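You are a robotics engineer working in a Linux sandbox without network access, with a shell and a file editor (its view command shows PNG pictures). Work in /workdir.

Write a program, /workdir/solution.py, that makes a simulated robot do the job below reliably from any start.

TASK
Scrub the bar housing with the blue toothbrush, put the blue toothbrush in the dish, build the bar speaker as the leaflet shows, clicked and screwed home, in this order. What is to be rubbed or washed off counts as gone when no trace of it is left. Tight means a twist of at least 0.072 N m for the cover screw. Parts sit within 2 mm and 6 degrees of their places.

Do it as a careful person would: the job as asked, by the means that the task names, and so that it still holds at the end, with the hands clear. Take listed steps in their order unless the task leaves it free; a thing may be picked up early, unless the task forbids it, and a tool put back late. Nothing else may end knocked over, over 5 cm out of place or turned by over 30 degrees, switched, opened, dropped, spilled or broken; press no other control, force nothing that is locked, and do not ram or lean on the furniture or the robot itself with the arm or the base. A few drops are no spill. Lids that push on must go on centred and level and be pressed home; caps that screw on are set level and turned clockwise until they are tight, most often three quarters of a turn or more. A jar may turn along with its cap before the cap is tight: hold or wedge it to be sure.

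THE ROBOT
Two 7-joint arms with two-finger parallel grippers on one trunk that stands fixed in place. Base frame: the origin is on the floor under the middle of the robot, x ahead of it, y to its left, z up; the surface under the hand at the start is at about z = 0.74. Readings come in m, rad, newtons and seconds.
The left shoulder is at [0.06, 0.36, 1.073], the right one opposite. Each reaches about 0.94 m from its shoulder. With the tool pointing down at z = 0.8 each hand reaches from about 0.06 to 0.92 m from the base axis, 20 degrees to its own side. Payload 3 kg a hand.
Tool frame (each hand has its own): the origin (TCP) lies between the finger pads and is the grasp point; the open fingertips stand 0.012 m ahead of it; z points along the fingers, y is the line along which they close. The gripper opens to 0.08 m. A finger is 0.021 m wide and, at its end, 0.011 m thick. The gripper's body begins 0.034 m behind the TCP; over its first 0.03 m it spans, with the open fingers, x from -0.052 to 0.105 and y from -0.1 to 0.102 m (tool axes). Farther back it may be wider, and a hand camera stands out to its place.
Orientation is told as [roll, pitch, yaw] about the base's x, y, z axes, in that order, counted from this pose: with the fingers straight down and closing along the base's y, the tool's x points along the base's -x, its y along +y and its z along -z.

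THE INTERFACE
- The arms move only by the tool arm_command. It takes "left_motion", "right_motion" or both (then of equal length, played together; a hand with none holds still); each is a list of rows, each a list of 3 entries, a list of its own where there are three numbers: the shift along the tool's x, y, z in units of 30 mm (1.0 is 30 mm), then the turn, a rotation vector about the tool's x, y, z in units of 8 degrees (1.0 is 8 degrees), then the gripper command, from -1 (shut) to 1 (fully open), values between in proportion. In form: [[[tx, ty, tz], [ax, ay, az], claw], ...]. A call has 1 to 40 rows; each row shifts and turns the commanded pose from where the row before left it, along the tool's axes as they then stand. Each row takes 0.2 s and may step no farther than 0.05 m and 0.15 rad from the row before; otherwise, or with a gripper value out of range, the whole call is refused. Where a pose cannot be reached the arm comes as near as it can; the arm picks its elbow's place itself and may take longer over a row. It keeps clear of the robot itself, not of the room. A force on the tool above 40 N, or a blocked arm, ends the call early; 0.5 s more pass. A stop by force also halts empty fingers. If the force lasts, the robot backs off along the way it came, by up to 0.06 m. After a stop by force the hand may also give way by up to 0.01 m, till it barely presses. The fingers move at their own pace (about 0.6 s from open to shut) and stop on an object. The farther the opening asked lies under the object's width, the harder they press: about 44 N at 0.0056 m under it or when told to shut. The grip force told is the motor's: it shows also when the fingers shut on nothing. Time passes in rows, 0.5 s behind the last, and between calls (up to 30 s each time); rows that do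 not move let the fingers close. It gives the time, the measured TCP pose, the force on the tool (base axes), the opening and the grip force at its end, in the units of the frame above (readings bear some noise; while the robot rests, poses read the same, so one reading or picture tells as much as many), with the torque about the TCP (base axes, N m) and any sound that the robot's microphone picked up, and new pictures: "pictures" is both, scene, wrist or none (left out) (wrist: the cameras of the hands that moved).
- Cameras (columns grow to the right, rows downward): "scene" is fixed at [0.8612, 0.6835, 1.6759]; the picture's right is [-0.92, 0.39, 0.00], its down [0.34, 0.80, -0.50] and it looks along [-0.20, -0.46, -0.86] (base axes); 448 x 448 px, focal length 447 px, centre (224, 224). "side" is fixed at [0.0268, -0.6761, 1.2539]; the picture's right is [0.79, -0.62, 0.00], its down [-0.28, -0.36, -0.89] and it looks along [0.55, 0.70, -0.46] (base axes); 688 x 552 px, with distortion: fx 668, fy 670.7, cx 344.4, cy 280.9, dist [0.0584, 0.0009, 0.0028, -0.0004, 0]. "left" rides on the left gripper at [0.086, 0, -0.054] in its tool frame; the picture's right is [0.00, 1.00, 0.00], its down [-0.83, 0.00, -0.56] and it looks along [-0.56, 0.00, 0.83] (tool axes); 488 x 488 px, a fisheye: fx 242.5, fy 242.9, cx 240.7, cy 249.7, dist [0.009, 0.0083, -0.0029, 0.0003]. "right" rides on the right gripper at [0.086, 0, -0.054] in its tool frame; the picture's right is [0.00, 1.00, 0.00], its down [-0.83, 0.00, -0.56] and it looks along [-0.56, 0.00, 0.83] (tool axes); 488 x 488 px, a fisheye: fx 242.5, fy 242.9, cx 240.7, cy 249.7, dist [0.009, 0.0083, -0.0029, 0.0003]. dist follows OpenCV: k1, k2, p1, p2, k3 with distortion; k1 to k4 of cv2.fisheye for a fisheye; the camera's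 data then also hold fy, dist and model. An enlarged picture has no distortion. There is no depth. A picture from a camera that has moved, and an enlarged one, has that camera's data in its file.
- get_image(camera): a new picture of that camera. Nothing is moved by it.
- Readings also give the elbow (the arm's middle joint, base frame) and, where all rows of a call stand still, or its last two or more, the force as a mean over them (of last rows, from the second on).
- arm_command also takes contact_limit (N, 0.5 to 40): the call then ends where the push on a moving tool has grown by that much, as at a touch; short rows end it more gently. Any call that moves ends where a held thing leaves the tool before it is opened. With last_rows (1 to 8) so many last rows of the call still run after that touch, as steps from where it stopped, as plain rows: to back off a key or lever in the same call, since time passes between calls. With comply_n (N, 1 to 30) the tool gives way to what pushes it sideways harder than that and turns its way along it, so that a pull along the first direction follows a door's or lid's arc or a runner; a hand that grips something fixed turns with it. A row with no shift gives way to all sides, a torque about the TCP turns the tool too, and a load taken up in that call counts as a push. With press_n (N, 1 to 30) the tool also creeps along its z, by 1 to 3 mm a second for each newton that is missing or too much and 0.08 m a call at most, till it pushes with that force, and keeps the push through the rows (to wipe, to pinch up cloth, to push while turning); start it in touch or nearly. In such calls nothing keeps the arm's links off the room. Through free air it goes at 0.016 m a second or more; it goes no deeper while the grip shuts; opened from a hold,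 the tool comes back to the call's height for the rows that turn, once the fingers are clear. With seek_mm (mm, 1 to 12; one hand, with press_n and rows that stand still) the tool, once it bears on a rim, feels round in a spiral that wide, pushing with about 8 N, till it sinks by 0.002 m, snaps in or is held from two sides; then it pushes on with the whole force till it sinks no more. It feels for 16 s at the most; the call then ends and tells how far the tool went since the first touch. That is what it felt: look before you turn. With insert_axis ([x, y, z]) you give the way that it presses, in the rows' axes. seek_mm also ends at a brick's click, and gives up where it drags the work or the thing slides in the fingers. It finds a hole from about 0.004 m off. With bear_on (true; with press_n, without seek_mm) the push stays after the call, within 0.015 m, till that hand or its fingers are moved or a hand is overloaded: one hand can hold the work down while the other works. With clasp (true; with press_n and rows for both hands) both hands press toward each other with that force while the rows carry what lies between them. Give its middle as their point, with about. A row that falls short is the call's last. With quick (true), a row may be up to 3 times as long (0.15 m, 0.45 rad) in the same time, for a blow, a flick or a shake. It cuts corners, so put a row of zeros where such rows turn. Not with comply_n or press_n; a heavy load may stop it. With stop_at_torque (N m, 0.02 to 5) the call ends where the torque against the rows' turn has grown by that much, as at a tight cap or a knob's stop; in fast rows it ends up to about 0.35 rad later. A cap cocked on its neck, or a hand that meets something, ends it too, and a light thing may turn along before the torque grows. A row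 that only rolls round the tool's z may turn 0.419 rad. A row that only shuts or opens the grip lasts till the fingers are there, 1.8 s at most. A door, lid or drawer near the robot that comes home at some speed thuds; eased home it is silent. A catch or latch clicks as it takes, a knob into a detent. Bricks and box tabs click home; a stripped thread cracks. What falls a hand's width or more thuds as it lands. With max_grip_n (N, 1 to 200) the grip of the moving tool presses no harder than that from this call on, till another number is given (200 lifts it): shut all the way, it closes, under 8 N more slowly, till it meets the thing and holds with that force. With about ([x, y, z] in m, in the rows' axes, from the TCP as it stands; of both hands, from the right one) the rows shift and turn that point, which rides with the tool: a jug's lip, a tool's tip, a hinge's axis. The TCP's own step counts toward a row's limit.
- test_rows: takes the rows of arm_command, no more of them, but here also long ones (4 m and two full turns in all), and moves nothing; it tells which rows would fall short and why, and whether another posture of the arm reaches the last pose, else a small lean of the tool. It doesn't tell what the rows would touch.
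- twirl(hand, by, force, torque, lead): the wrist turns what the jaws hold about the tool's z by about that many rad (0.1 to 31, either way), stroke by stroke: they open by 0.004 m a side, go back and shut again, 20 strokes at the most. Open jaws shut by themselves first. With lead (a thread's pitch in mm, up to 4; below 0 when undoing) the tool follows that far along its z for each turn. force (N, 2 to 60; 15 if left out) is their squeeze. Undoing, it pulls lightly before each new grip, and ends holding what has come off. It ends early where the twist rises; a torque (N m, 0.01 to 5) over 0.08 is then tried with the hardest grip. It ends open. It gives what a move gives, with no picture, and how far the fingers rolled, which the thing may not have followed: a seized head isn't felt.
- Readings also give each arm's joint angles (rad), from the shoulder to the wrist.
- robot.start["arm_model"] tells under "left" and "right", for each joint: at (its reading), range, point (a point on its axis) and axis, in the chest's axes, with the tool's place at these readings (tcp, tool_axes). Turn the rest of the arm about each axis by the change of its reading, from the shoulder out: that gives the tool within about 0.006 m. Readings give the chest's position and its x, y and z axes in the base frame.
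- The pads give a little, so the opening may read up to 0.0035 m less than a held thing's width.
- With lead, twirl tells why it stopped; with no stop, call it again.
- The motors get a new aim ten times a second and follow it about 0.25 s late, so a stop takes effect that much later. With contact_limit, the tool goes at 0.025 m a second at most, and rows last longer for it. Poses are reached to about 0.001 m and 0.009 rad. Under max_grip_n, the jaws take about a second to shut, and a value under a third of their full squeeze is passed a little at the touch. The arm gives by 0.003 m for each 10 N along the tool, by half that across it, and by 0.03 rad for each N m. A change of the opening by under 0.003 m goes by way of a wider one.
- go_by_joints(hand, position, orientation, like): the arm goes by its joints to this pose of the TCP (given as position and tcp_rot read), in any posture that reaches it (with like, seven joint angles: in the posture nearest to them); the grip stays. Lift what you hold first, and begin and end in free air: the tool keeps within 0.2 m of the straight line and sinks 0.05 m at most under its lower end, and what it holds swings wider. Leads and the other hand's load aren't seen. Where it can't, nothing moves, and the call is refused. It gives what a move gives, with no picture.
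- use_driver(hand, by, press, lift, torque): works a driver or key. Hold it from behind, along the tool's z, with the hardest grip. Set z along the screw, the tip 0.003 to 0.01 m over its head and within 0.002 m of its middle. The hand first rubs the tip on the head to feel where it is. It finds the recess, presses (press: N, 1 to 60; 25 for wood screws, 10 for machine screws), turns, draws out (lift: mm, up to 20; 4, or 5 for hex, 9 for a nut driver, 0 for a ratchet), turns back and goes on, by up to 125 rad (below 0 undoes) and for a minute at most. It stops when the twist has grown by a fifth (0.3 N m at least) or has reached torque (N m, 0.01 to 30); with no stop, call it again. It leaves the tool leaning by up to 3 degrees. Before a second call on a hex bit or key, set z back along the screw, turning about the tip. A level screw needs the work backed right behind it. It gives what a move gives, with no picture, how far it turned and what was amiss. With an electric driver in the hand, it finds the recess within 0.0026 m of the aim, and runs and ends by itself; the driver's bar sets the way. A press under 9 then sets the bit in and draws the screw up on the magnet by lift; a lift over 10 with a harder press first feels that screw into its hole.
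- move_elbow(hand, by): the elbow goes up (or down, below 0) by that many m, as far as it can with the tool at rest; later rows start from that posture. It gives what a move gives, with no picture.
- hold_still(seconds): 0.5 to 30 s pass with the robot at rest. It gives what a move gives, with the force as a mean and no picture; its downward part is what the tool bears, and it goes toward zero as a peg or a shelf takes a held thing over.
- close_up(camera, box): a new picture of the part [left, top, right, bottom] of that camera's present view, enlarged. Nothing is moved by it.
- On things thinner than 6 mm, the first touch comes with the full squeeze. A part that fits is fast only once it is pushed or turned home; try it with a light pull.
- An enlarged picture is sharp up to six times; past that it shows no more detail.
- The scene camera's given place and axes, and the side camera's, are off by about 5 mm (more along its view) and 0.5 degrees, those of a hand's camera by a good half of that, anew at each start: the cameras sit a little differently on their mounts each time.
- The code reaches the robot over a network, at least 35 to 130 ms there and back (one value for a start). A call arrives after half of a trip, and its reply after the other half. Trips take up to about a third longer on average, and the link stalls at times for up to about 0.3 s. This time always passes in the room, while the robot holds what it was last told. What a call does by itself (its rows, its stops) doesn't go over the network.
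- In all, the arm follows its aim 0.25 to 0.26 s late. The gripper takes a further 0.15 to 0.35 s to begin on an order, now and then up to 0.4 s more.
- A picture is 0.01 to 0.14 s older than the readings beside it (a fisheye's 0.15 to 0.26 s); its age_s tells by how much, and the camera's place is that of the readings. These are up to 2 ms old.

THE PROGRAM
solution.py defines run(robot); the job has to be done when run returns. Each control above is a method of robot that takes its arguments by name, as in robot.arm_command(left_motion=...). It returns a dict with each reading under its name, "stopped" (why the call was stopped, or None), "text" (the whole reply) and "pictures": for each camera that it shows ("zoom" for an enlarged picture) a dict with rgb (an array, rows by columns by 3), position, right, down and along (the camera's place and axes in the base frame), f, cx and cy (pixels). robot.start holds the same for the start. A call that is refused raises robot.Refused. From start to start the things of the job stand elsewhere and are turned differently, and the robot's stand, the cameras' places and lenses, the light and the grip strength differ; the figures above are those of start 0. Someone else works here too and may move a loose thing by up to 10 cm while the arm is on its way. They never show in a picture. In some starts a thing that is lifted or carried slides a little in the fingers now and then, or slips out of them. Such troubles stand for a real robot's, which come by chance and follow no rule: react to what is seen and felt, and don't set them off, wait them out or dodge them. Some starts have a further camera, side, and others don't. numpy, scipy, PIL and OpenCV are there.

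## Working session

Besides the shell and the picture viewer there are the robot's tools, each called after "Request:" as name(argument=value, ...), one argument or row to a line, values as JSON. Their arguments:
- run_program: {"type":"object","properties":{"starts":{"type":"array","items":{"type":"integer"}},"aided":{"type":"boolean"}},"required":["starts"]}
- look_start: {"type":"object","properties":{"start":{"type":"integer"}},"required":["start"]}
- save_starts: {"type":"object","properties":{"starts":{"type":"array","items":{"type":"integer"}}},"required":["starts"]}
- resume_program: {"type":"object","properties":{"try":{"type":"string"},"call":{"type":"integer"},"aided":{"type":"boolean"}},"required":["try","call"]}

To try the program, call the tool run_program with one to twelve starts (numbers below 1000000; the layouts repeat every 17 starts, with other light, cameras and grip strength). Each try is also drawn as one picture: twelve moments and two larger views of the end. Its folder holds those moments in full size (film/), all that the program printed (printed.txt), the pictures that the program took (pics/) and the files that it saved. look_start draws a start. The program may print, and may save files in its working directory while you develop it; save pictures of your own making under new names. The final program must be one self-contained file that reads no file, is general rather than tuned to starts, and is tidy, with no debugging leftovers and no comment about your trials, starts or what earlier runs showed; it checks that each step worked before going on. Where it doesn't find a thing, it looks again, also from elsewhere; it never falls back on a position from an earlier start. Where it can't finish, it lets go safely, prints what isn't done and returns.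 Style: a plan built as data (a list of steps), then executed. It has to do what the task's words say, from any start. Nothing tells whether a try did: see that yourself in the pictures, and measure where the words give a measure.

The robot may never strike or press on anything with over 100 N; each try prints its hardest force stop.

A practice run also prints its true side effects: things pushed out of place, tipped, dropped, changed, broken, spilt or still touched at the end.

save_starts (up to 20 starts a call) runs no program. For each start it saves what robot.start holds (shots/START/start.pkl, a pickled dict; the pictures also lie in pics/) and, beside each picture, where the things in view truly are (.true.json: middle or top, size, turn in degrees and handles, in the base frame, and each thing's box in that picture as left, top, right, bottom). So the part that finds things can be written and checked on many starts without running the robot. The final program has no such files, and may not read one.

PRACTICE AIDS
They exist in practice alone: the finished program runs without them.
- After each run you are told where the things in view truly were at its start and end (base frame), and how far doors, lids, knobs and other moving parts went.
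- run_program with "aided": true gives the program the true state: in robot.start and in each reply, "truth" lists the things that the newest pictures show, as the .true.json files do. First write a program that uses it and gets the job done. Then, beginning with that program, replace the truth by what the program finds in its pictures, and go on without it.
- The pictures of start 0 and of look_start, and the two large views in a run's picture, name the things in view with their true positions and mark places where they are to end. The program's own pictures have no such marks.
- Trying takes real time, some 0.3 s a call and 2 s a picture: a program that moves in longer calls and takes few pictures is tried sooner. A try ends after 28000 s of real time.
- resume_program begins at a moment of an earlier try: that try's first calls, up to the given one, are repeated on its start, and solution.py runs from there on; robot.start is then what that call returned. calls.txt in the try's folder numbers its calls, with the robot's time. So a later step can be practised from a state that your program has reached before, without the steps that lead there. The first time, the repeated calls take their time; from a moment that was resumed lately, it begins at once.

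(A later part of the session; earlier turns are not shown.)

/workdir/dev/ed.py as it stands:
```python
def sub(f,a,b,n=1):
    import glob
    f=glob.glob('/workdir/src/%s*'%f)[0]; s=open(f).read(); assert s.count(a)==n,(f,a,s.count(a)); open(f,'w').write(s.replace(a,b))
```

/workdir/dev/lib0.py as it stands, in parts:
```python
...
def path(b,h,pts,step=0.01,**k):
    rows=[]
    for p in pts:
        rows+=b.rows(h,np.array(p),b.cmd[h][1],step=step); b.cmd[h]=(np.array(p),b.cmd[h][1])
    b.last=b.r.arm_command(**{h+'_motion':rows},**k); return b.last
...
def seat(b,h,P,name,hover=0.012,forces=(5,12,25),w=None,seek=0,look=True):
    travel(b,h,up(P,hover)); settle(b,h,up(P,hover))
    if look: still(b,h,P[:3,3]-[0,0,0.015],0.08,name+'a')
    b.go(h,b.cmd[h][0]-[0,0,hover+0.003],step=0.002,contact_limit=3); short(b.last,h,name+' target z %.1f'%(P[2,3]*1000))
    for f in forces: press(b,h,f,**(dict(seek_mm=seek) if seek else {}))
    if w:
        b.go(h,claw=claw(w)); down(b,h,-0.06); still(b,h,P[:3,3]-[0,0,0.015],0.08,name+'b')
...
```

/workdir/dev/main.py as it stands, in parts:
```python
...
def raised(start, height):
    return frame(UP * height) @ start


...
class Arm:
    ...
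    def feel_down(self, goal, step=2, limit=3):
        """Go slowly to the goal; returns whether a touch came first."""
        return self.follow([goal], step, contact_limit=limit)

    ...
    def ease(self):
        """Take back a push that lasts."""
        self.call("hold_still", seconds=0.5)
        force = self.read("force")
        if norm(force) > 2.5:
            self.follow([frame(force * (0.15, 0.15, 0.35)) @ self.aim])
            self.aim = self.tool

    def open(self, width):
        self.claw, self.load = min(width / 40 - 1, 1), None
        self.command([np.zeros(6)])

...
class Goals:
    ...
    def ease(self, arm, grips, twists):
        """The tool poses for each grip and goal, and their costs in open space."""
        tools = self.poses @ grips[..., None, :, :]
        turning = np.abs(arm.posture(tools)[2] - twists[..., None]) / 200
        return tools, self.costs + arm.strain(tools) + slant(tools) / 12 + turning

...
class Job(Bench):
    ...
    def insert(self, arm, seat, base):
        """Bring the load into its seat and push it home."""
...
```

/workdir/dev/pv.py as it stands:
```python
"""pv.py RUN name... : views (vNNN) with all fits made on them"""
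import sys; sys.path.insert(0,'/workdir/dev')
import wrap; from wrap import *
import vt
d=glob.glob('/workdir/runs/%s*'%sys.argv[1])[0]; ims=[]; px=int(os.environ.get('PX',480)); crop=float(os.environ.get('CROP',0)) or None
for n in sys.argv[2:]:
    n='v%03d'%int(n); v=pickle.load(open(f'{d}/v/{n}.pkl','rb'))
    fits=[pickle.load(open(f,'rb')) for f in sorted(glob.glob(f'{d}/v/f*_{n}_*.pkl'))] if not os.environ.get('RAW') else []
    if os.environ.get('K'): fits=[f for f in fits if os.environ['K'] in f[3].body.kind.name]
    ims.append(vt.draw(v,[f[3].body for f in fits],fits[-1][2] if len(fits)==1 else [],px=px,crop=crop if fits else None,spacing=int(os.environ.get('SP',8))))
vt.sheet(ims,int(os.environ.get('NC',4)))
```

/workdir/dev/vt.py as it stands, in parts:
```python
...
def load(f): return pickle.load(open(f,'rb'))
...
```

```bash
cd /workdir; dev/lgm 042 | cut -c1-190; python3 dev/pv.py 042 21 22 23 24 25 26 27 28
```

```text
 62 130 98 STEP 3 fit the battery
 63 135 103 . arm l 24 [345.6 648.5 313.1] [0.1 0. 0. ] F [-0.1 -0.2 -0.5] o79.9 
 64 139 106 . arm r 15 [ 567.1 -185.9 94.5] [ 0.1 24.1 75.2] F [ 0.2 0.2 -0.2] o79.8 
 66 141 108 pic v021 right
 66 141 108 search battery | [ 553.6 -241.7 -0. 0. -0. 72. ] e0.68 c0.96 q0.66 v021
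 66 141 111 grasp battery right [-16. -0. 23. 0. -0. 180.] open 32 cost 10.5
 67 145 114 . arm r 1 [ 567. -186.1 94.4] [ 0.1 24.1 75.1] F [-0.9 -0.2 0. ] o31.7 
 68 151 118 . arm r 24 [ 546.3 -256.1 62.9] [ 0. 0.3 -107.6] F [-0.1 -0.3 -0.1] o31.7 
 70 152 120 pic v022 right
 70 152 120 fit battery [ 553.7 -241.4 -0.1 0. -0. 72. ] d [ 0.1 0.3 -0. 0. -0. -0.1] e0.63 c0.93 o1.00 n1392 v021 v022
 71 154 121 . arm r 1 [ 549.1 -256.8 53.2] [ 0. 0.3 -107.5] F [-0.1 0.4 -0.2] o31.7 
 72 156 123 . arm r 7 conta=4 [ 548.5 -256.8 22.4] [ 0. 0.3 -107.5] F [0.3 0.6 0.1] o31.7 
 73 157 124 . arm r 1 [ 548.7 -256.7 21.9] [ -0.1 0.3 -107.5] F [ 0.4 -0.3 0.3] o20.9 
 75 162 130 . arm r 18 [528.7 125.3 77.9] [0.2 0.1 0.5] F [ 0.5 -0.1 -0.3] o20.9 
 76 164 132 . arm r 5 conta=6 [531.7 126.6 58.1] [0.2 0.1 0.4] F [ 0.1 -0.5 -0.1] o20.9 
 78 166 134 pic v023 right
 78 166 134 fit battery [ 517.5 126.7 35.5 -0.3 0.5 -179.7] d [ 1.9 0.2 0. 0.1 -0.3 -0.1] e0.79 c0.81 o1.00 n495 v023
 78 166 135 fit housing [515. 70.1 -0. 0. -0. 0. ] d [-0.1 0.1 0. 0. -0. 0. ] e0.51 c0.81 o1.00 n4513 v023
 79 167 136 . arm r 2 [529.7 126.3 57.8] [-0.1 0.8 0.4] F [ 0. -0.5 -0.9] o20.9 
 80 169 137 . arm r 5 conta=3 [530.3 126.1 44. ] [-0.1 0.8 0.4] F [ 0.3 0. -0.6] o20.9 
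 81 170 138 . arm r 7 conta=3 [529.6 125.9 41.8] [-0.1 0.7 0.4] F [ 0.7 -0.3 -0.3] o20.9 TOUCH
 82 172 141 . arm r 8 press=3 [529.5 126.2 34.8] [0. 0.5 0.4] F [0.9 0. 3. ] o20.9 
 84 174 143 . arm r 1 [529.5 126.3 34.8] [0. 0.4 0.4] F [-0.3 0.1 2.7] o20.9 
 85 175 144 . arm r 1 [529.6 126.1 33.4] [0. 0.4 0.4] F [-0.2 1.3 0.4] o25.8 
 86 176 145 . arm r 1 [529.4 126.4 68.6] [0. 0.4 0.4] F [ 0.8 -0.3 -0.7] o25.8 
 88 177 147 pic v024 right
 88 177 147 fit housing [514.3 68.4 -0. 0. -0. 0. ] d [-0.7 -1.7 -0. -0. 0. -0. ] e0.56 c0.73 o1.00 n4782 v024
 88 177 147 fit battery [514.3 124.8 12.5 -0. -0. 179.9] d [ 0. 0.4 -0. 0. 0. -0.1] e0.83 c0.93 o1.00 n540 v024
 88 177 147 STEP 4 fit the gasket
 89 183 151 . arm r 25 [ 350.9 -650.1 311.7] [0.3 0.2 0.1] F [-0.3 -0.4 0.2] o25.8 
 90 187 155 . arm l 15 [540.7 462.9 98.2] [ 0.1 24. -0.1] F [ 0.2 0.2 -0.3] o79.9 
 92 189 157 pic v025 left
 92 189 157 search gasket | [484. 463.6 9.4 0. -0. -0. ] e0.63 c0.99 q0.58 v025
 92 189 158 grasp gasket left [ -0. 0. 12.8 0. -0. -60. ] open 68 cost 0.5
 93 191 159 . arm l 1 [540.6 462.9 98.2] [ 0.1 23.9 -0.1] F [-0.3 -1.2 -0.6] o67.9 
 94 193 161 . arm l 9 [483.4 465. 62.8] [ -0.1 0.1 -60. ] F [ 0.6 -0.1 0.7] o67.9 
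 96 195 163 pic v026 left
 96 195 164 fit gasket [484.1 463.5 10. -0. -0.2 0. ] d [ 0. -0.1 0.6 -0.1 -0.1 -0. ] e0.61 c0.93 o0.93 n4258 v025 v026
 97 196 164 . arm l 1 [483.1 464. 52.7] [ 0.2 -0.3 -60. ] F [ 0.7 -0.5 -0.5] o67.9 
 98 198 166 . arm l 6 conta=4 [484.4 463. 22.1] [ 0.2 -0.3 -59.9] F [ 0.7 -0.2 -0.5] o67.9 
 99 200 168 . arm l 1 [485.1 462.6 21.9] [ 0. -0.3 -59.9] F [ 0.4 -0.2 1.6] o56.6 
 101 204 173 . arm l 13 [513.4 183.8 65.7] [ -0.1 -0.3 -90. ] F [-0.3 0.2 0. ] o56.6 
 102 205 174 . arm l 2 conta=6 [513.9 187.4 57.6] [ -0.1 -0.3 -90. ] F [-0.4 1.6 0.6] o56.6 
 104 206 178 pic v027 left
 104 206 178 fit gasket [513.9 188. 47.4 0.6 3.5 -30. ] d [-0. 0. 2. 2.3 2.6 -0.1] e0.65 c0.88 o0.85 n1560 v027
 104 206 178 fit housing [514.5 68.5 -0. 0. -0. 0. ] d [ 0.2 0.1 0. -0. -0. 0. ] e0.56 c0.83 o1.00 n3752 v027
 105 208 179 . arm l 2 [514.8 187.1 57.8] [ 2.6 -2.5 -90. ] F [ 0.4 -0.2 -0.9] o56.6 
 106 210 182 . arm l 7 conta=3 [514.6 186.6 36.4] [ 2.6 -2.5 -90. ] F [-0.5 0.4 0.6] o56.6 
 107 211 183 . arm l 4 conta=3 [514. 186. 33.6] [ 2.5 -2.5 -90. ] F [-0.6 0.4 0.8] o56.6 TOUCH
 109 213 186 . arm l 1 [514. 185.9 42.6] [ 2.6 -2.5 -90. ] F [ 0.4 -0.3 0.1] o56.6 
 109 213 186 SETBACK the gasket cannot be set down as it is held
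 109 213 186 SETBACK the gasket cannot be set down as it is held
 109 213 186 SETBACK the gasket cannot be set down as it is held
 109 213 186 SETBACK the gasket cannot be set down as it is held
 109 213 186 SETBACK the gasket cannot be set down as it is heldTraceback (most recent call last):
  File "/workdir/dev/pv.py", line 7, in <module>
    n='v%03d'%int(n); v=pickle.load(open(f'{d}/v/{n}.pkl','rb'))
                                    ~~~~^^^^^^^^^^^^^^^^^^^^^^^
FileNotFoundError: [Errno 2] No such file or directory: '/workdir/runs/042_start0/v/v028.pkl'
```

View /tmp/a.png

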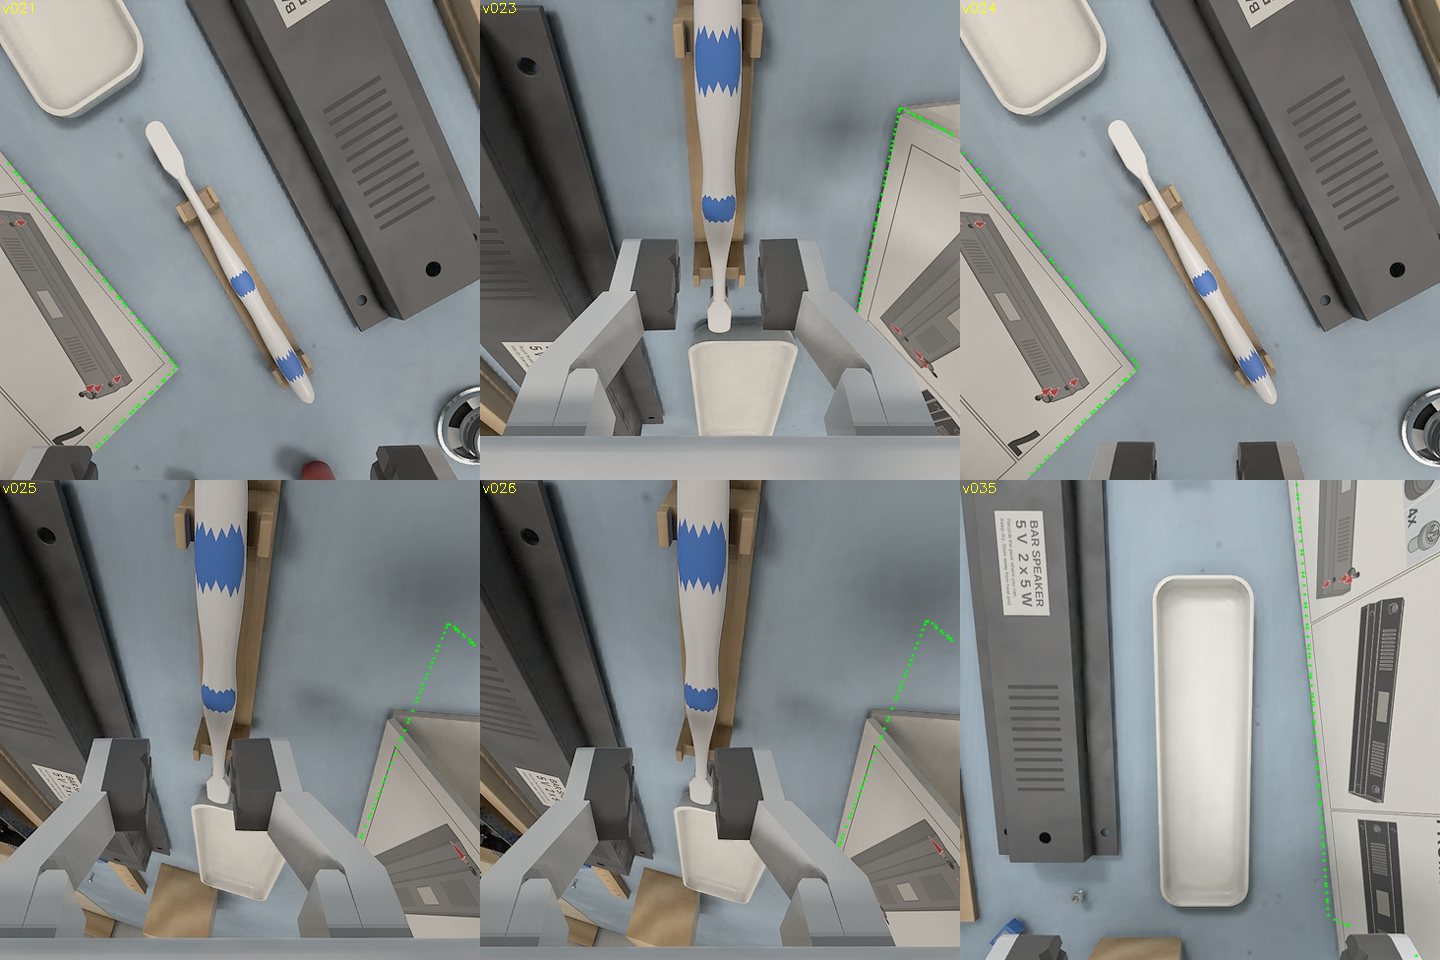

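```bash
cd /workdir; rm /tmp/a.png; PX=640 NC=3 SP=14 python3 dev/pv.py 042 22 23 24 25 26 27
```

```text
(no output)
```

View /tmp/a.png

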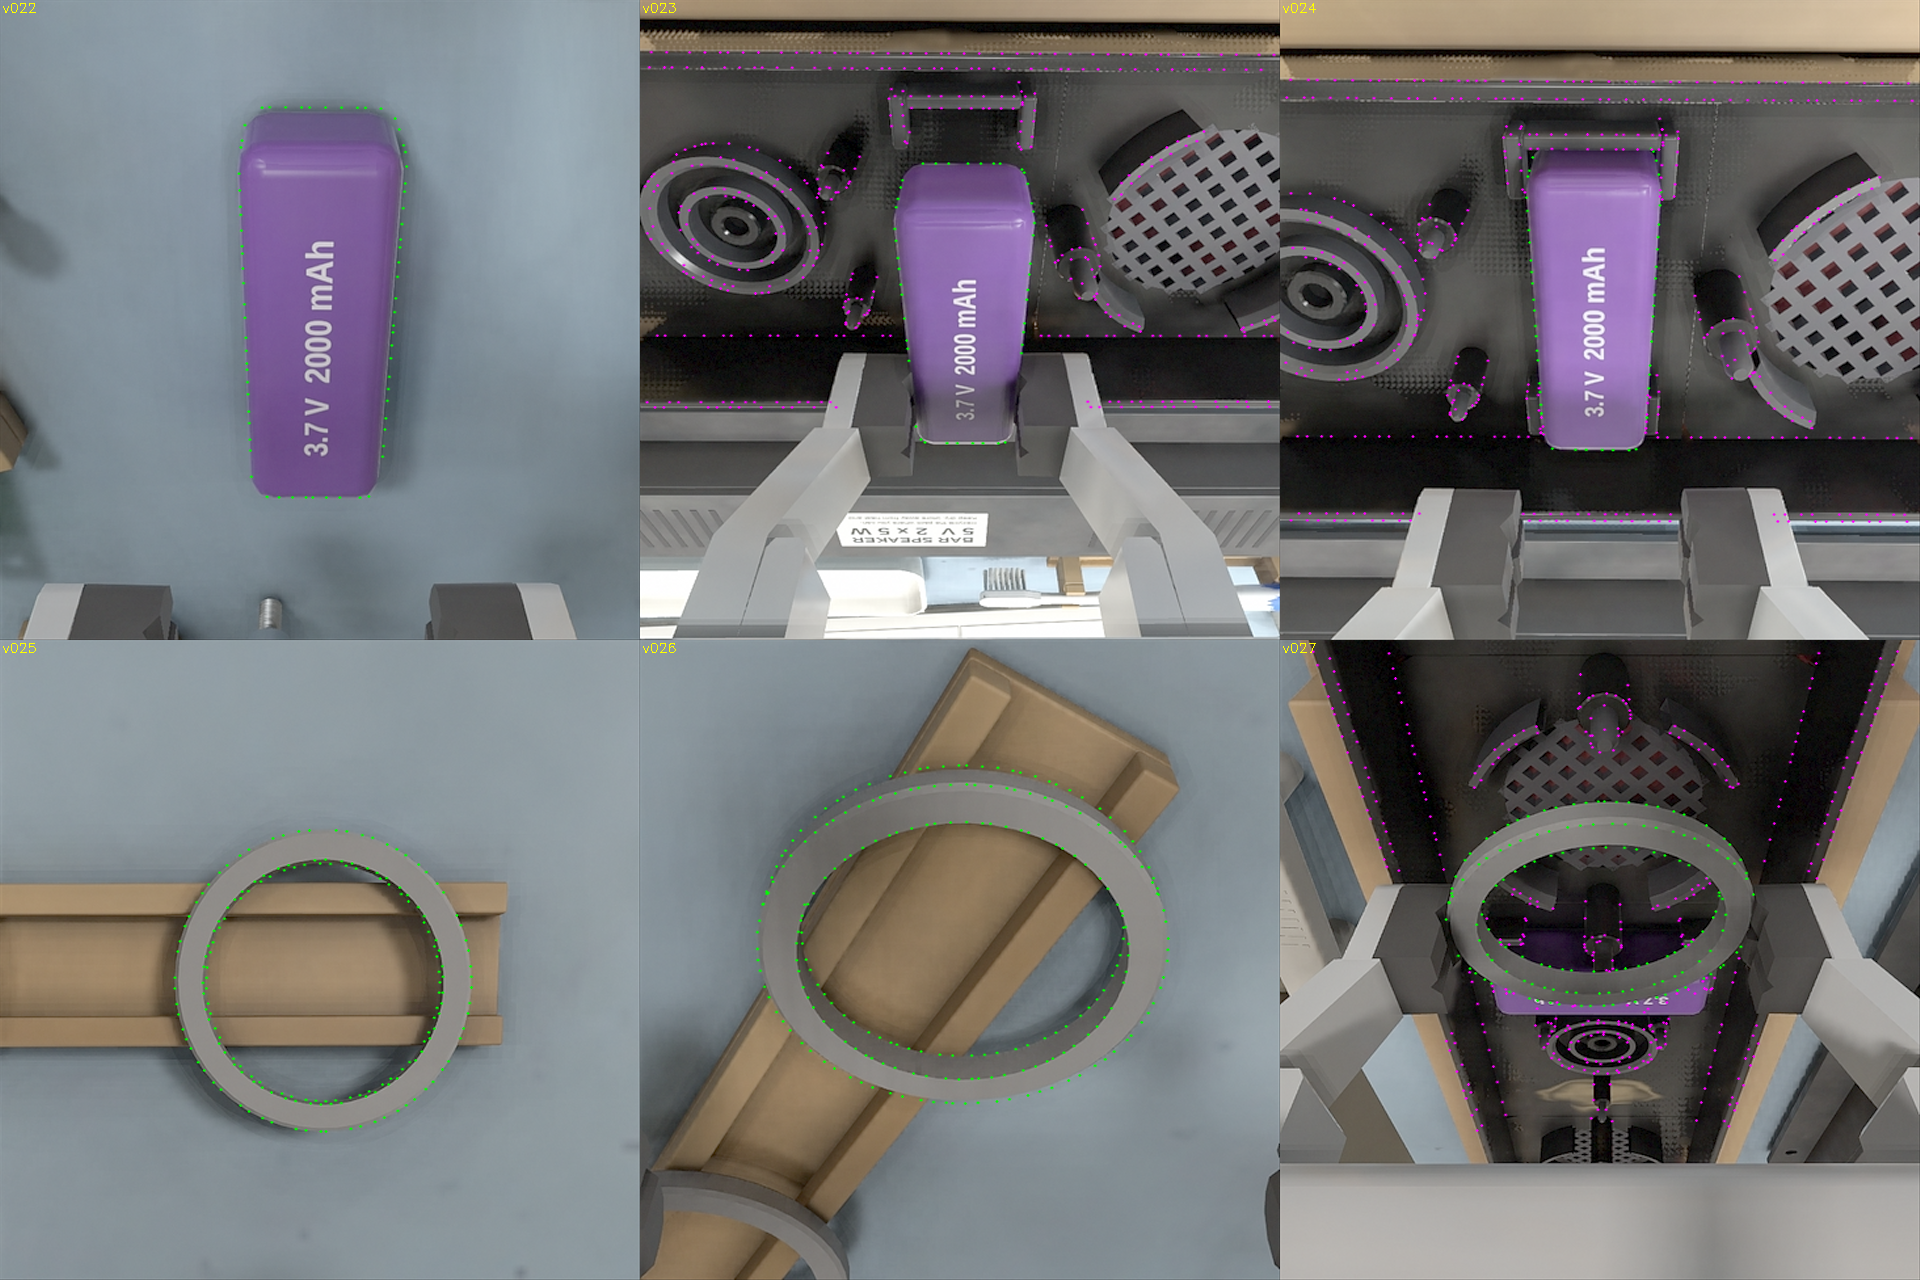

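```bash
cd /workdir; python3 - <<'E'
import sys; sys.path.insert(0,'dev')
from ed import sub
sub('8','push=0, drop=7.5)','push=0, drop=11.5)')
sub('8','arm.feel_down(raised(tool, -3 if seat.push else 0))','arm.feel_down(raised(tool, -3 - seat.drop))')
sub('7','''        width = arm.load.kind.grip.width
        arm.ease()
        arm.open(width + 3.5)
''','''        arm.ease()
        arm.open(max(arm.opening + 3.3, arm.load.kind.grip.width + 2))
''')
sub('7','and from how high above that it is let go."""','and from how high at the most it is let go."""')
E
dev/go 042 4 "last=13"
```

```text
042_start0 call 88
```

Request:
resume_program(
  try="042_start0",
  call=88,
  aided=true,
)

```text
start 0: the program ran to its end; ended at 706 s after 340 calls; force stops 0; side effects: none; picture: runs/043_start0/film.png
truly, at the start (base frame, m): blue toothbrush middle [0.76, 0.229, 0.758], turned -90.0 degrees; bar housing middle [0.515, 0.07, 0.764], turned -90.0 degrees; bar dish top [0.775, -0.015, 0.744], turned -90.0 degrees; bar cover middle [0.659, 0.106, 0.754], turned -90.0 degrees; driver gasket middle [0.484, 0.463, 0.752], turned -92.0 degrees; bar driver middle [0.666, 0.408, 0.753], turned 30.0 degrees; bass tube middle [0.628, 0.512, 0.755], turned -124.0 degrees; driver gasket middle [0.48, 0.369, 0.752], turned -90.0 degrees; bar driver middle [0.724, 0.572, 0.753], turned 50.0 degrees; bass tube middle [0.783, 0.385, 0.755], turned 30.0 degrees; bar battery middle [0.553, -0.242, 0.749], turned -18.0 degrees; main board middle [0.446, -0.249, 0.754], turned 166.0 degrees; driver clamp middle [0.423, 0.151, 0.751], turned -94.0 degrees; rubber foot middle [0.526, -0.362, 0.747], turned -3.0 degrees; driver clamp middle [0.887, 0.376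, 0.751], turned -130.0 degrees; rubber foot middle [0.481, -0.375, 0.747], turned -113.0 degrees
truly, at the end (base frame, m): blue toothbrush middle [0.76, 0.229, 0.758], turned -90.0 degrees; bar housing middle [0.515, 0.071, 0.764], turned -90.0 degrees; bar dish top [0.775, -0.015, 0.744], turned -90.0 degrees; bar cover middle [0.659, 0.106, 0.754], turned -90.0 degrees; driver gasket middle [0.516, 0.19, 0.755], turned -122.0 degrees; bar driver middle [0.514, -0.047, 0.771], turned -89.0 degrees; bass tube middle [0.516, 0.252, 0.768], turned -169.0 degrees; driver gasket middle [0.515, -0.047, 0.755], turned -135.0 degrees; bar driver middle [0.516, 0.188, 0.771], turned 90.0 degrees; bass tube middle [0.515, -0.109, 0.768], turned -15.0 degrees; bar battery middle [0.516, 0.127, 0.762], turned 90.0 degrees; main board middle [0.516, 0.071, 0.773], turned -90.0 degrees; driver clamp middle [0.515, -0.047, 0.782], turned -90.0 degrees; rubber foot middle [0.526, -0.362, 0.747], turned -3.0 degrees; driver clamp middle [0.516, 0.189, 0.782], turned -90.0 degrees; rubber foot middle [0.481, -0.375, 0.747], turned -113.0 degrees
fit the clamp: the clamp does not go home
calls 428 sim 705.8 real 760
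```

```bash
cd /workdir; dev/lg 043 | tr -s ' ' | cut -c1-170; dev/lgm 043 6 11 | grep -A14 "fit housing" | grep "TOUCH\|press\|SETB" | cut -c1-150
```

```text
 89 178 43 STEP 4 fit the gasket
 93 189 52 search gasket | [484.2 463.7 9.3 -0. -0. 0. ] e0.64 c0.93 q0.57 v025
 93 189 52 grasp gasket left [ -0. 0. 12.8 0. -0. -60. ] open 68 cost 0.2
 97 195 59 fit gasket [484. 463.5 10. -0.2 -0.1 0. ] d [-0.1 -0.2 0.7 -0.2 -0.1 -0. ] e0.60 c0.90 o0.93 n4241 v025 v026
 106 208 74 fit gasket [514.7 185.9 46.4 0.7 1. -29.8] d [-0.1 -1.2 0.1 0.9 0.7 0.1] e0.61 c0.89 o1.00 n1565 v027
 106 208 74 fit housing [515.1 69.2 -0. 0. -0. 0. ] d [ 0.8 0.8 -0. -0. 0. -0. ] e0.53 c0.78 o1.00 n3751 v027
 114 218 85 fit housing [515.6 69.6 -0. 0. -0. -0.2] d [ 0.5 0.4 -0. -0. 0. -0.2] e0.55 c0.91 o1.00 n3926 v028
 114 218 85 fit gasket [515.8 187.6 12.6 0. -0. -30.2] d [-0.1 -0. 0. -0.1 -0. -0. ] e0.71 c0.81 o1.00 n1480 v028
 114 218 85 STEP 5 fit the gasket
 117 223 90 search gasket | [480.1 369.2 9.6 0. 0. 0. ] e0.65 c0.98 q0.60 v029
 117 223 91 grasp gasket left [ -0. 0. 12.8 -0. -0. -45. ] open 68 cost 0.0
 121 230 97 fit gasket [480.2 369.1 10.1 -0.2 -0.4 0. ] d [ 0.1 -0.1 0.5 -0.2 -0.4 -0. ] e0.64 c0.93 o0.93 n4283 v029 v030
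 129 242 111 fit gasket [514.6 -50.5 44.6 -0.5 1.1 -45. ] d [-0.2 -1.7 0.1 0.1 1.5 0. ] e0.62 c0.83 o1.00 n1550 v031
 129 242 111 fit housing [515.7 67. -0. 0. -0. -0.2] d [ 0.2 -2.6 -0. 0. 0. -0. ] e0.45 c0.96 o1.00 n3117 v031
 137 251 125 fit housing [516.6 69.4 -0. 0. -0. 0. ] d [ 0.9 2.4 -0. -0. 0. 0.2] e0.55 c0.90 o1.00 n3852 v032
 137 251 125 fit gasket [517. -49.1 12.4 -0. -0.1 -45.1] d [ 0.4 -0.5 0. -0.1 -0. -0.1] e0.72 c0.87 o1.00 n1500 v032
 137 251 125 STEP 6 fit the main board
 141 263 136 search main board | [ 446.7 -248.6 6. 8.4 3.2 -103.9] e0.78 c0.91 q0.61 v033
 141 263 136 grasp main board right [-9.1 16.5 20.3 0. -0. 90. ] open 26 cost 3.1
 145 270 142 fit main board [ 446.7 -249. 7.4 8.8 2.8 -103.9] d [-0.1 -0.4 1.4 -0.5 -0.3 0. ] e0.71 c0.91 o0.88 n3800 v033 v034
 154 283 156 fit main board [516.6 70.2 37.6 0.6 -0.7 0.1] d [ 0.2 0.5 -0. 0.3 -0.8 0.1] e0.67 c0.88 o1.00 n1400 v035
 154 283 156 fit housing [516.4 69.4 -0. 0. -0. 0.1] d [-0.2 0. -0. -0. 0. 0.1] e0.62 c0.65 o1.00 n2450 v035
 164 295 173 fit housing [516.6 69.5 -0. 0. -0. 0.1] d [ 0.2 0.1 0. -0. -0. -0. ] e0.60 c0.67 o1.00 n3328 v036
 164 295 173 fit main board [516.9 70.4 25.6 0.3 -0.1 0.2] d [ 0.3 0.9 0. 0.2 -0. 0.2] e0.67 c0.87 o1.00 n1695 v036
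 164 295 173 STEP 7 fit the driver
 168 306 185 search driver | [723.9 572.2 0.3 -0.1 0.1 -40.2] e0.75 c0.92 q0.63 v037
 168 306 186 grasp driver left [-0. -0. 26.8 0. -0. 30. ] open 46 cost 0.5
 172 312 192 fit driver [723.9 572.2 0.1 -0. 0. -40.2] d [ 0.1 -0. -0.2 0. -0.1 -0. ] e0.62 c0.80 o1.00 n6693 v037 v038
 181 326 208 fit driver [519.8 188.4 43. 0.1 -0.6 -0.3] d [ 2.5 1.6 -1.2 0.4 -0.5 -0.1] e0.56 c0.60 o0.85 n2619 v039
 181 326 208 fit housing [516.3 69.7 -0. 0. -0. -0.1] d [-0.2 0.1 -0. -0. 0. -0.1] e0.56 c0.90 o1.00 n2440 v039
 191 339 225 fit housing [515.2 68.8 -0. 0. -0. 0.2] d [-1.1 -0.9 -0. -0. -0. 0.2] e0.61 c0.89 o1.00 n3482 v040
 191 339 225 fit driver [515. 186.5 17.8 0.1 0. -0.3] d [ 0.2 -0.2 0. 0. 0.1 -0.4] e0.57 c0.77 o1.00 n3075 v040
 191 339 225 STEP 8 fit the driver
 194 343 232 search driver | [666.5 408.1 0.1 0. -0. 120. ] e0.79 c0.92 q0.65 v041
 194 343 232 grasp driver left [ 0. 0. 26.8 0. -0. -150. ] open 46 cost 0.4
 198 350 239 fit driver [666.6 408. 0.1 -0. -0. 120.1] d [ 0. -0.1 0. 0. -0. 0.1] e0.63 c0.82 o1.00 n7181 v041 v042
 207 364 255 fit driver [513.6 -50.3 45.1 -0.4 1.1 0.2] d [-1.7 -1.1 -0.1 -0.4 1.1 -0.2] e0.51 c0.72 o1.00 n2859 v043
 207 364 255 fit housing [515.4 68.5 -0. 0. -0. 0.3] d [ 0.2 -0.2 0. -0. 0. 0.1] e0.57 c0.71 o1.00 n2261 v043
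 218 378 277 fit driver [516.1 -49.5 44.2 0.5 -0.1 0.7] d [-0.1 -0. -0.1 0.1 0. -0. ] e0.52 c0.71 o1.00 n2849 v044
 218 378 277 fit housing [515.9 68.5 -0. 0. -0. 0.3] d [ 0.4 -0. 0. 0. 0. 0.1] e0.55 c0.75 o1.00 n2190 v044
 229 393 298 fit driver [517.3 -48.9 44.6 0.2 -0. 0.3] d [-0. -0. -0.1 0.1 -0.1 0.1] e0.52 c0.66 o1.00 n2849 v045
 229 393 298 fit housing [515.4 68.5 -0. 0. -0. 0.4] d [-0.4 0. 0. -0. 0. 0.1] e0.55 c0.74 o1.00 n2181 v045
 238 410 326 fit housing [513.8 69.1 -0. 0. -0. -0.1] d [-1.6 0.6 0. -0. 0. -0.5] e0.58 c0.85 o1.00 n3399 v046
 238 410 326 fit driver [512.5 -48.7 17.7 -0.1 0.1 1.2] d [-1.1 0.2 0.1 -0.1 0.1 1.2] e0.54 c0.75 o1.00 n3246 v046
 238 410 326 STEP 9 fit the blue plug
 242 422 337 search blue plug | [ 613. -160.1 0. 0. 0. 136.5] e0.89 c0.78 q0.71 | [ 620.5 -173.7 9.2 -0.2 -0. 45.8] e0.26 c0.18 q0.06 v047
 242 422 337 grasp blue plug right [ 0. -0. 21.4 0. -0. 180. ] open 32 cost 0.2
 246 430 343 fit blue plug [ 613.2 -160.4 0.1 0. 0. 136.2] d [ 0.2 -0.3 0.1 -0. -0. -0.3] e0.73 c0.89 o1.00 n1960 v047 v048
 255 442 358 fit blue plug [ 526.2 62.2 41. -0.1 -1.8 -179.6] d [ 0.4 -0.1 0.1 -0.3 1.8 0.2] e0.61 c0.79 o1.00 n746 v049
 255 442 359 fit main board [514.9 70.1 25.6 0.3 -0.1 0.1] d [ 0.7 0.1 0. 0. -0. 0. ] e0.64 c0.86 o1.00 n2811 v049
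 265 453 378 fit main board [514.7 69.4 25.6 0.3 -0.1 -0.2] d [-0.2 -0.6 0. -0. 0. -0.4] e0.72 c0.90 o1.00 n2506 v050
 265 453 378 fit blue plug [ 525.8 61.7 28.6 -0.3 0.2 -180. ] d [ 0.1 0.3 0. -0. -0.1 0.3] e0.78 c0.88 o1.00 n835 v050
 265 453 378 STEP 10 fit the clamp
 269 466 389 search clamp | [886.6 375.7 -0. 0. 0. 139.7] e0.93 c1.00 q0.93 v051
 269 466 390 grasp clamp left [ 2.2 -0. 26.5 15. -0. 90. ] open 26 cost 11.0
 273 472 396 fit clamp [886.7 375.5 0. 0. 0. 139.6] d [ 0. -0.1 0.1 -0. -0. -0.1] e0.74 c0.99 o1.00 n1759 v051 v052
 281 485 409 fit clamp [515.3 187.7 45.2 -0.9 0.2 179.5] d [ 0.2 0.5 0. 0.9 -0. -0.3] e0.50 c0.77 o1.00 n636 v053
 281 485 409 fit housing [514.1 69.8 -0. 0. -0. -0. ] d [ 0.3 0.7 -0. -0. 0. 0. ] e0.60 c0.70 o1.00 n2820 v053
 291 497 428 fit clamp [514.4 187.5 45.4 -0.9 -0.3 180. ] d [0. 0.5 0. 0.6 0. 0.1] e0.51 c0.66 o1.00 n636 v054
 291 497 428 fit housing [514. 69.7 -0. 0. -0. -0. ] d [-0.2 -0.1 -0. -0. 0. 0. ] e0.59 c0.69 o1.00 n2830 v054
 301 509 446 fit clamp [ 514.6 187.7 44.7 -0.6 -0.1 -179.9] d [0.1 0.2 0. 0.6 0.1 0.3] e0.51 c0.69 o1.00 n586 v055
 301 509 447 fit housing [514.1 69.7 -0. 0. -0. -0. ] d [ 0.2 -0. -0. -0. 0. -0. ] e0.60 c0.72 o1.00 n2875 v055
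 310 524 475 fit clamp [ 514.4 188.4 46. -1.4 -0.2 -179.8] d [-0.1 0.4 -0. 1.4 0.3 0.2] e0.64 c0.62 o1.00 n558 v056
 310 524 475 fit housing [513.3 68.4 -0. 0. -0. 0.2] d [-0.8 -1.2 0. 0. -0. 0.2] e0.09 c0.83 o1.00 n2985 BAD v056
 316 536 500 SETBACK the clamp does not go home
 320 541 506 fit clamp [515. 188.5 45.7 -1. -0.1 179.9] d [-0.1 0.5 -0.1 0.8 0.1 -0.2] e0.67 c0.67 o1.00 n573 v057
 320 541 506 fit housing [515. 71.3 -0. 0. -0. 0.5] d [ 0.9 1.6 -0. -0. 0. 0.6] e0.55 c0.82 o1.00 n2995 v057
 331 554 533 fit clamp [ 513.6 189.7 44.8 -0.3 0.1 -179.6] d [-0. 0.2 -0.1 0.4 -0. -0.1] e0.67 c0.59 o1.00 n573 v058
 331 554 533 fit housing [517.3 72. -0. 0. -0. 0.2] d [ 2.3 0.7 0. 0. -0. -0.3] e0.10 c0.73 o1.00 n2915 BAD v058
 342 568 565 fit clamp [ 513.7 189. 45.2 -0.4 0.2 -179.6] d [ 0. 0.1 -0.1 0.4 -0. 0. ] e0.68 c0.76 o1.00 n583 v059
 342 568 565 fit housing [516.1 71.3 -0. 0. -0. 0.3] d [ 1.1 -0. 0. -0. 0. -0.2] e0.10 c0.92 o1.00 n3000 BAD v059
 351 587 605 fit housing [516.1 71.1 -0. 0. -0. -0.3] d [ 1.1 -0.1 -0. -0. 0. -0.8] e0.55 c0.70 o1.00 n3890 v060
 351 587 605 fit clamp [ 516.7 188.7 30.9 0.1 0. -180. ] d [ 0. -0.5 0. -0.1 0. 0.3] e0.78 c0.99 o1.00 n685 v060
 351 587 605 STEP 11 fit the clamp
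 354 593 610 search clamp | [423.6 151. -0. -0. 0. -3.5] e0.90 c1.00 q0.89 v061
 354 593 610 grasp clamp left [ 0. 0. 28.8 0. -0. -90. ] open 21 cost 5.8
 358 600 617 fit clamp [423.5 150.7 0. 0. -0. -3.5] d [-0.1 -0.3 0. 0. -0. -0. ] e0.81 c0.99 o1.00 n1482 v061 v062
 367 612 629 fit clamp [516.5 -46.4 44. 0.1 -0.4 -0.6] d [ 0.2 -0.6 0.1 -0.3 -0.1 -0.1] e0.74 c0.75 o1.00 n586 v063
 367 612 630 fit housing [516. 71.2 -0. 0. -0. -0.3] d [-0.1 0. -0. 0. 0. -0. ] e0.59 c0.79 o1.00 n2285 v063
 377 624 651 fit housing [515.6 71.4 -0. 0. -0. -0.3] d [-0.4 0.3 -0. 0. 0. 0. ] e0.61 c0.82 o1.00 n2880 v064
 377 624 651 fit clamp [515.1 -46.8 30.7 -0. -0. -0. ] d [ 0. -0.2 0. -0.1 -0. 0.2] e0.79 c0.91 o1.00 n695 v064
 377 624 651 STEP 12 fit the bass tube
 380 630 657 search bass tube | [628.4 511.8 0. -0. 0. 0. ] e0.87 c0.61 q0.58 v065
 380 630 658 grasp bass tube left [ -0. 0. 31. -0. -0. -45.] open 33 cost 0.2
 384 638 664 fit bass tube [628.4 511.8 0.1 0. 0. 0. ] d [ 0. 0. 0. 0. 0. -0.] e0.80 c0.67 o1.00 n2031 v065 v066
 392 649 680 fit bass tube [517.2 253.8 41.7 0.7 0.8 -45.3] d [ 0.1 0.6 -0. 0.5 0.1 0. ] e0.75 c0.64 o1.00 n850 v067
 392 649 680 fit housing [515.9 71.1 -0. 0. -0. -0.3] d [ 0.3 -0.4 -0. -0. -0. -0. ] e0.60 c0.38 o1.00 n2957 v067
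 402 662 702 fit housing [515.4 71.5 -0. 0. -0. -0.2] d [-0.5 0.4 -0. -0. -0. 0.1] e0.62 c0.49 o1.00 n2723 v068
 402 662 702 fit bass tube [515.7 251.8 12.6 0. -0. -45.4] d [-0.5 -0.6 0. -0. -0. -0.2] e0.75 c0.58 o1.00 n860 v068
 402 662 702 STEP 13 fit the bass tube
 405 670 709 search bass tube | [782.4 384.7 0. -0. 0. 0. ] e0.88 c0.52 q0.49 v069
 405 670 710 grasp bass tube left [ -0. 0. 31. -0. -0. -45.] open 33 cost 0.0
 409 678 717 fit bass tube [782.9 384.8 0.1 0. -0. -0. ] d [ 0.4 0.1 0.1 0. -0. 0. ] e0.70 c0.74 o1.00 n2055 v069 v070
 418 692 734 fit bass tube [ 515.4 -108.6 41.9 0.1 0.3 -45.1] d [ 0.2 -0.4 0.1 0.1 -0.2 -0.1] e0.68 c0.32 o1.00 n858 v071
 418 692 734 fit housing [515.4 71.5 -0. 0. -0. -0.2] d [ 0. -0. -0. 0. 0. 0.] e0.59 c0.83 o1.00 n2564 v071
 428 706 760 fit housing [515.4 71.5 -0. 0. -0. -0.2] d [-0. -0. -0. 0. 0. 0.] e0.58 c0.90 o1.00 n2543 v072
 428 706 760 fit bass tube [ 515. -110. 12.4 0. -0. -45.4] d [ 0.1 -0.4 0. -0.1 -0. -0.3] e0.75 c0.53 o1.00 n842 v072
 157 287 161 . arm r 6 conta=3 [508.3 86.6 46.7] [ 0.8 0.6 89.9] F [ 0.7 -0.3 0.2] o14.7 TOUCH
 158 289 165 . arm r 8 press=3 [508.3 86.8 46.7] [ 0.9 0.5 89.9] F [-1.1 -2. 4.2] o14.7 
 184 331 213 . arm l 6 conta=3 [515.8 186.4 47.2] [-0.3 1. 29.8] F [ 0. -0.8 -1. ] o34.5 TOUCH
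 185 333 217 . arm l 8 press=3 [515.2 186.8 45.4] [-0.2 0.8 29.8] F [-1.1 0.6 3.7] o34.5 
 210 369 261 . arm l 6 conta=3 [517. -48.3 49.1] [ 0.2 1.2 -149.6] F [-1.3 -0.4 0.1] o34.7 TOUCH
 211 372 265 . arm l 8 press=3 [517. -49. 47.6] [ 0.3 1.2 -149.6] F [-1. -2. 1.2] o34.7 
 221 383 283 . arm l 6 conta=3 [517.4 -48.7 48.5] [ -0.1 1.5 -149.1] F [-0.1 -1.4 -0.6] o34.7 TOUCH
 222 386 287 . arm l 8 press=3 [517. -48.9 47.9] [ 0. 1.6 -149.1] F [-2.5 -1.6 1.9] o34.7 
 232 398 303 . arm l 6 conta=3 [517.2 -49.1 48.2] [ 0.1 1.1 -149.6] F [-0.7 -0.2 -1.3] o34.7 TOUCH
 233 406 320 . arm l 8 press=3 seek_=3 [512.7 -48.3 44.9] [ 0.3 0.2 -149.1] F [ 1.2 -1.1 0.7] o34.7 the left tool went since the first touch: [-0.0046
 283 488 412 . arm l 2 conta=3 [512.7 187.1 68.8] [ 0.1 -0.8 -89.9] F [-0.3 -0.3 0.6] o16.3 TOUCH
 284 490 416 . arm l 8 press=6 [513.6 186.8 68.1] [ 0.3 -0.6 -89.9] F [ 0.2 -0.2 5.2] o16.3 
 293 500 432 . arm l 2 conta=3 [514.7 187.2 68.9] [ -0.1 -1.4 -89.9] F [-0.3 0.5 1.5] o16.2 TOUCH
 294 502 436 . arm l 8 press=6 [514.9 187.4 68. ] [ 0.1 -1.2 -90. ] F [ 0.4 -0.4 5. ] o16.2 
 303 512 450 . arm l 2 conta=3 [513.5 187.9 68.8] [ -0.2 -2.1 -89.9] F [ 0.5 -0.1 -0.4] o15.7 TOUCH
 304 517 460 . arm l 8 press=6 seek_=3 [514.3 189.2 59.1] [ 0.7 -2.3 -90.1] F [-1.4 -0.6 0.1] o14.6 the left tool went since the first touch: [0.0006,
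 313 528 484 . arm l 7 conta=3 [514.3 188.1 59.1] [ 0.4 -4.7 -90.4] F [ 1. -1. -3.4] o14.7 TOUCH
 314 534 497 . arm l 8 press=6 seek_=3 [513.7 191. 60.7] [ 0.4 -5.5 -89.5] F [-0.1 -0.4 0.5] o14.7 the left tool went since the first touch: [-0.001, 
 316 536 500 SETBACK the clamp does not go home
 323 545 510 . arm l 7 conta=3 [513.7 188.9 66.4] [ 0.4 -4.4 -89.7] F [-0.8 -0.4 0.5] o14.7 TOUCH
 324 547 516 . arm l 8 press=6 [513.8 189.5 59.2] [ 0.3 -4.4 -89.7] F [-2.1 2. 6.8] o14.7 heard: snap
 334 559 543 . arm l 7 conta=3 [514.1 190. 59.2] [ 0.4 -5. -89.6] F [-0.1 0.2 -3.4] o14.7 TOUCH
 335 561 547 . arm l 8 press=6 [514.1 189.8 59.2] [ 0.4 -5. -89.6] F [0.6 2.3 1.2] o14.7 
 344 571 570 . arm l 2 conta=3 [513.6 189.8 70.9] [ 0.6 -4.9 -89.7] F [ 0.9 -0.8 -4.2] o14.7 TOUCH
 345 582 595 . arm l 8 press=6 seek_=3 [516.3 190.8 59.2] [ 0. -5.8 -90.1] F [-2.1 -1.7 -2.2] o14.7 the left tool went since the first touch: [0.0027,
 370 616 637 . arm l 7 conta=3 [515.3 -46.1 59.9] [ -0.1 0.4 -90. ] F [-0.2 -1.6 0.2] o14.8 TOUCH heard: snap
 371 618 641 . arm l 8 press=6 [515.3 -46.2 59.8] [ 0. 0.4 -90. ] F [-2.1 1.4 5.6] o14.8 
```

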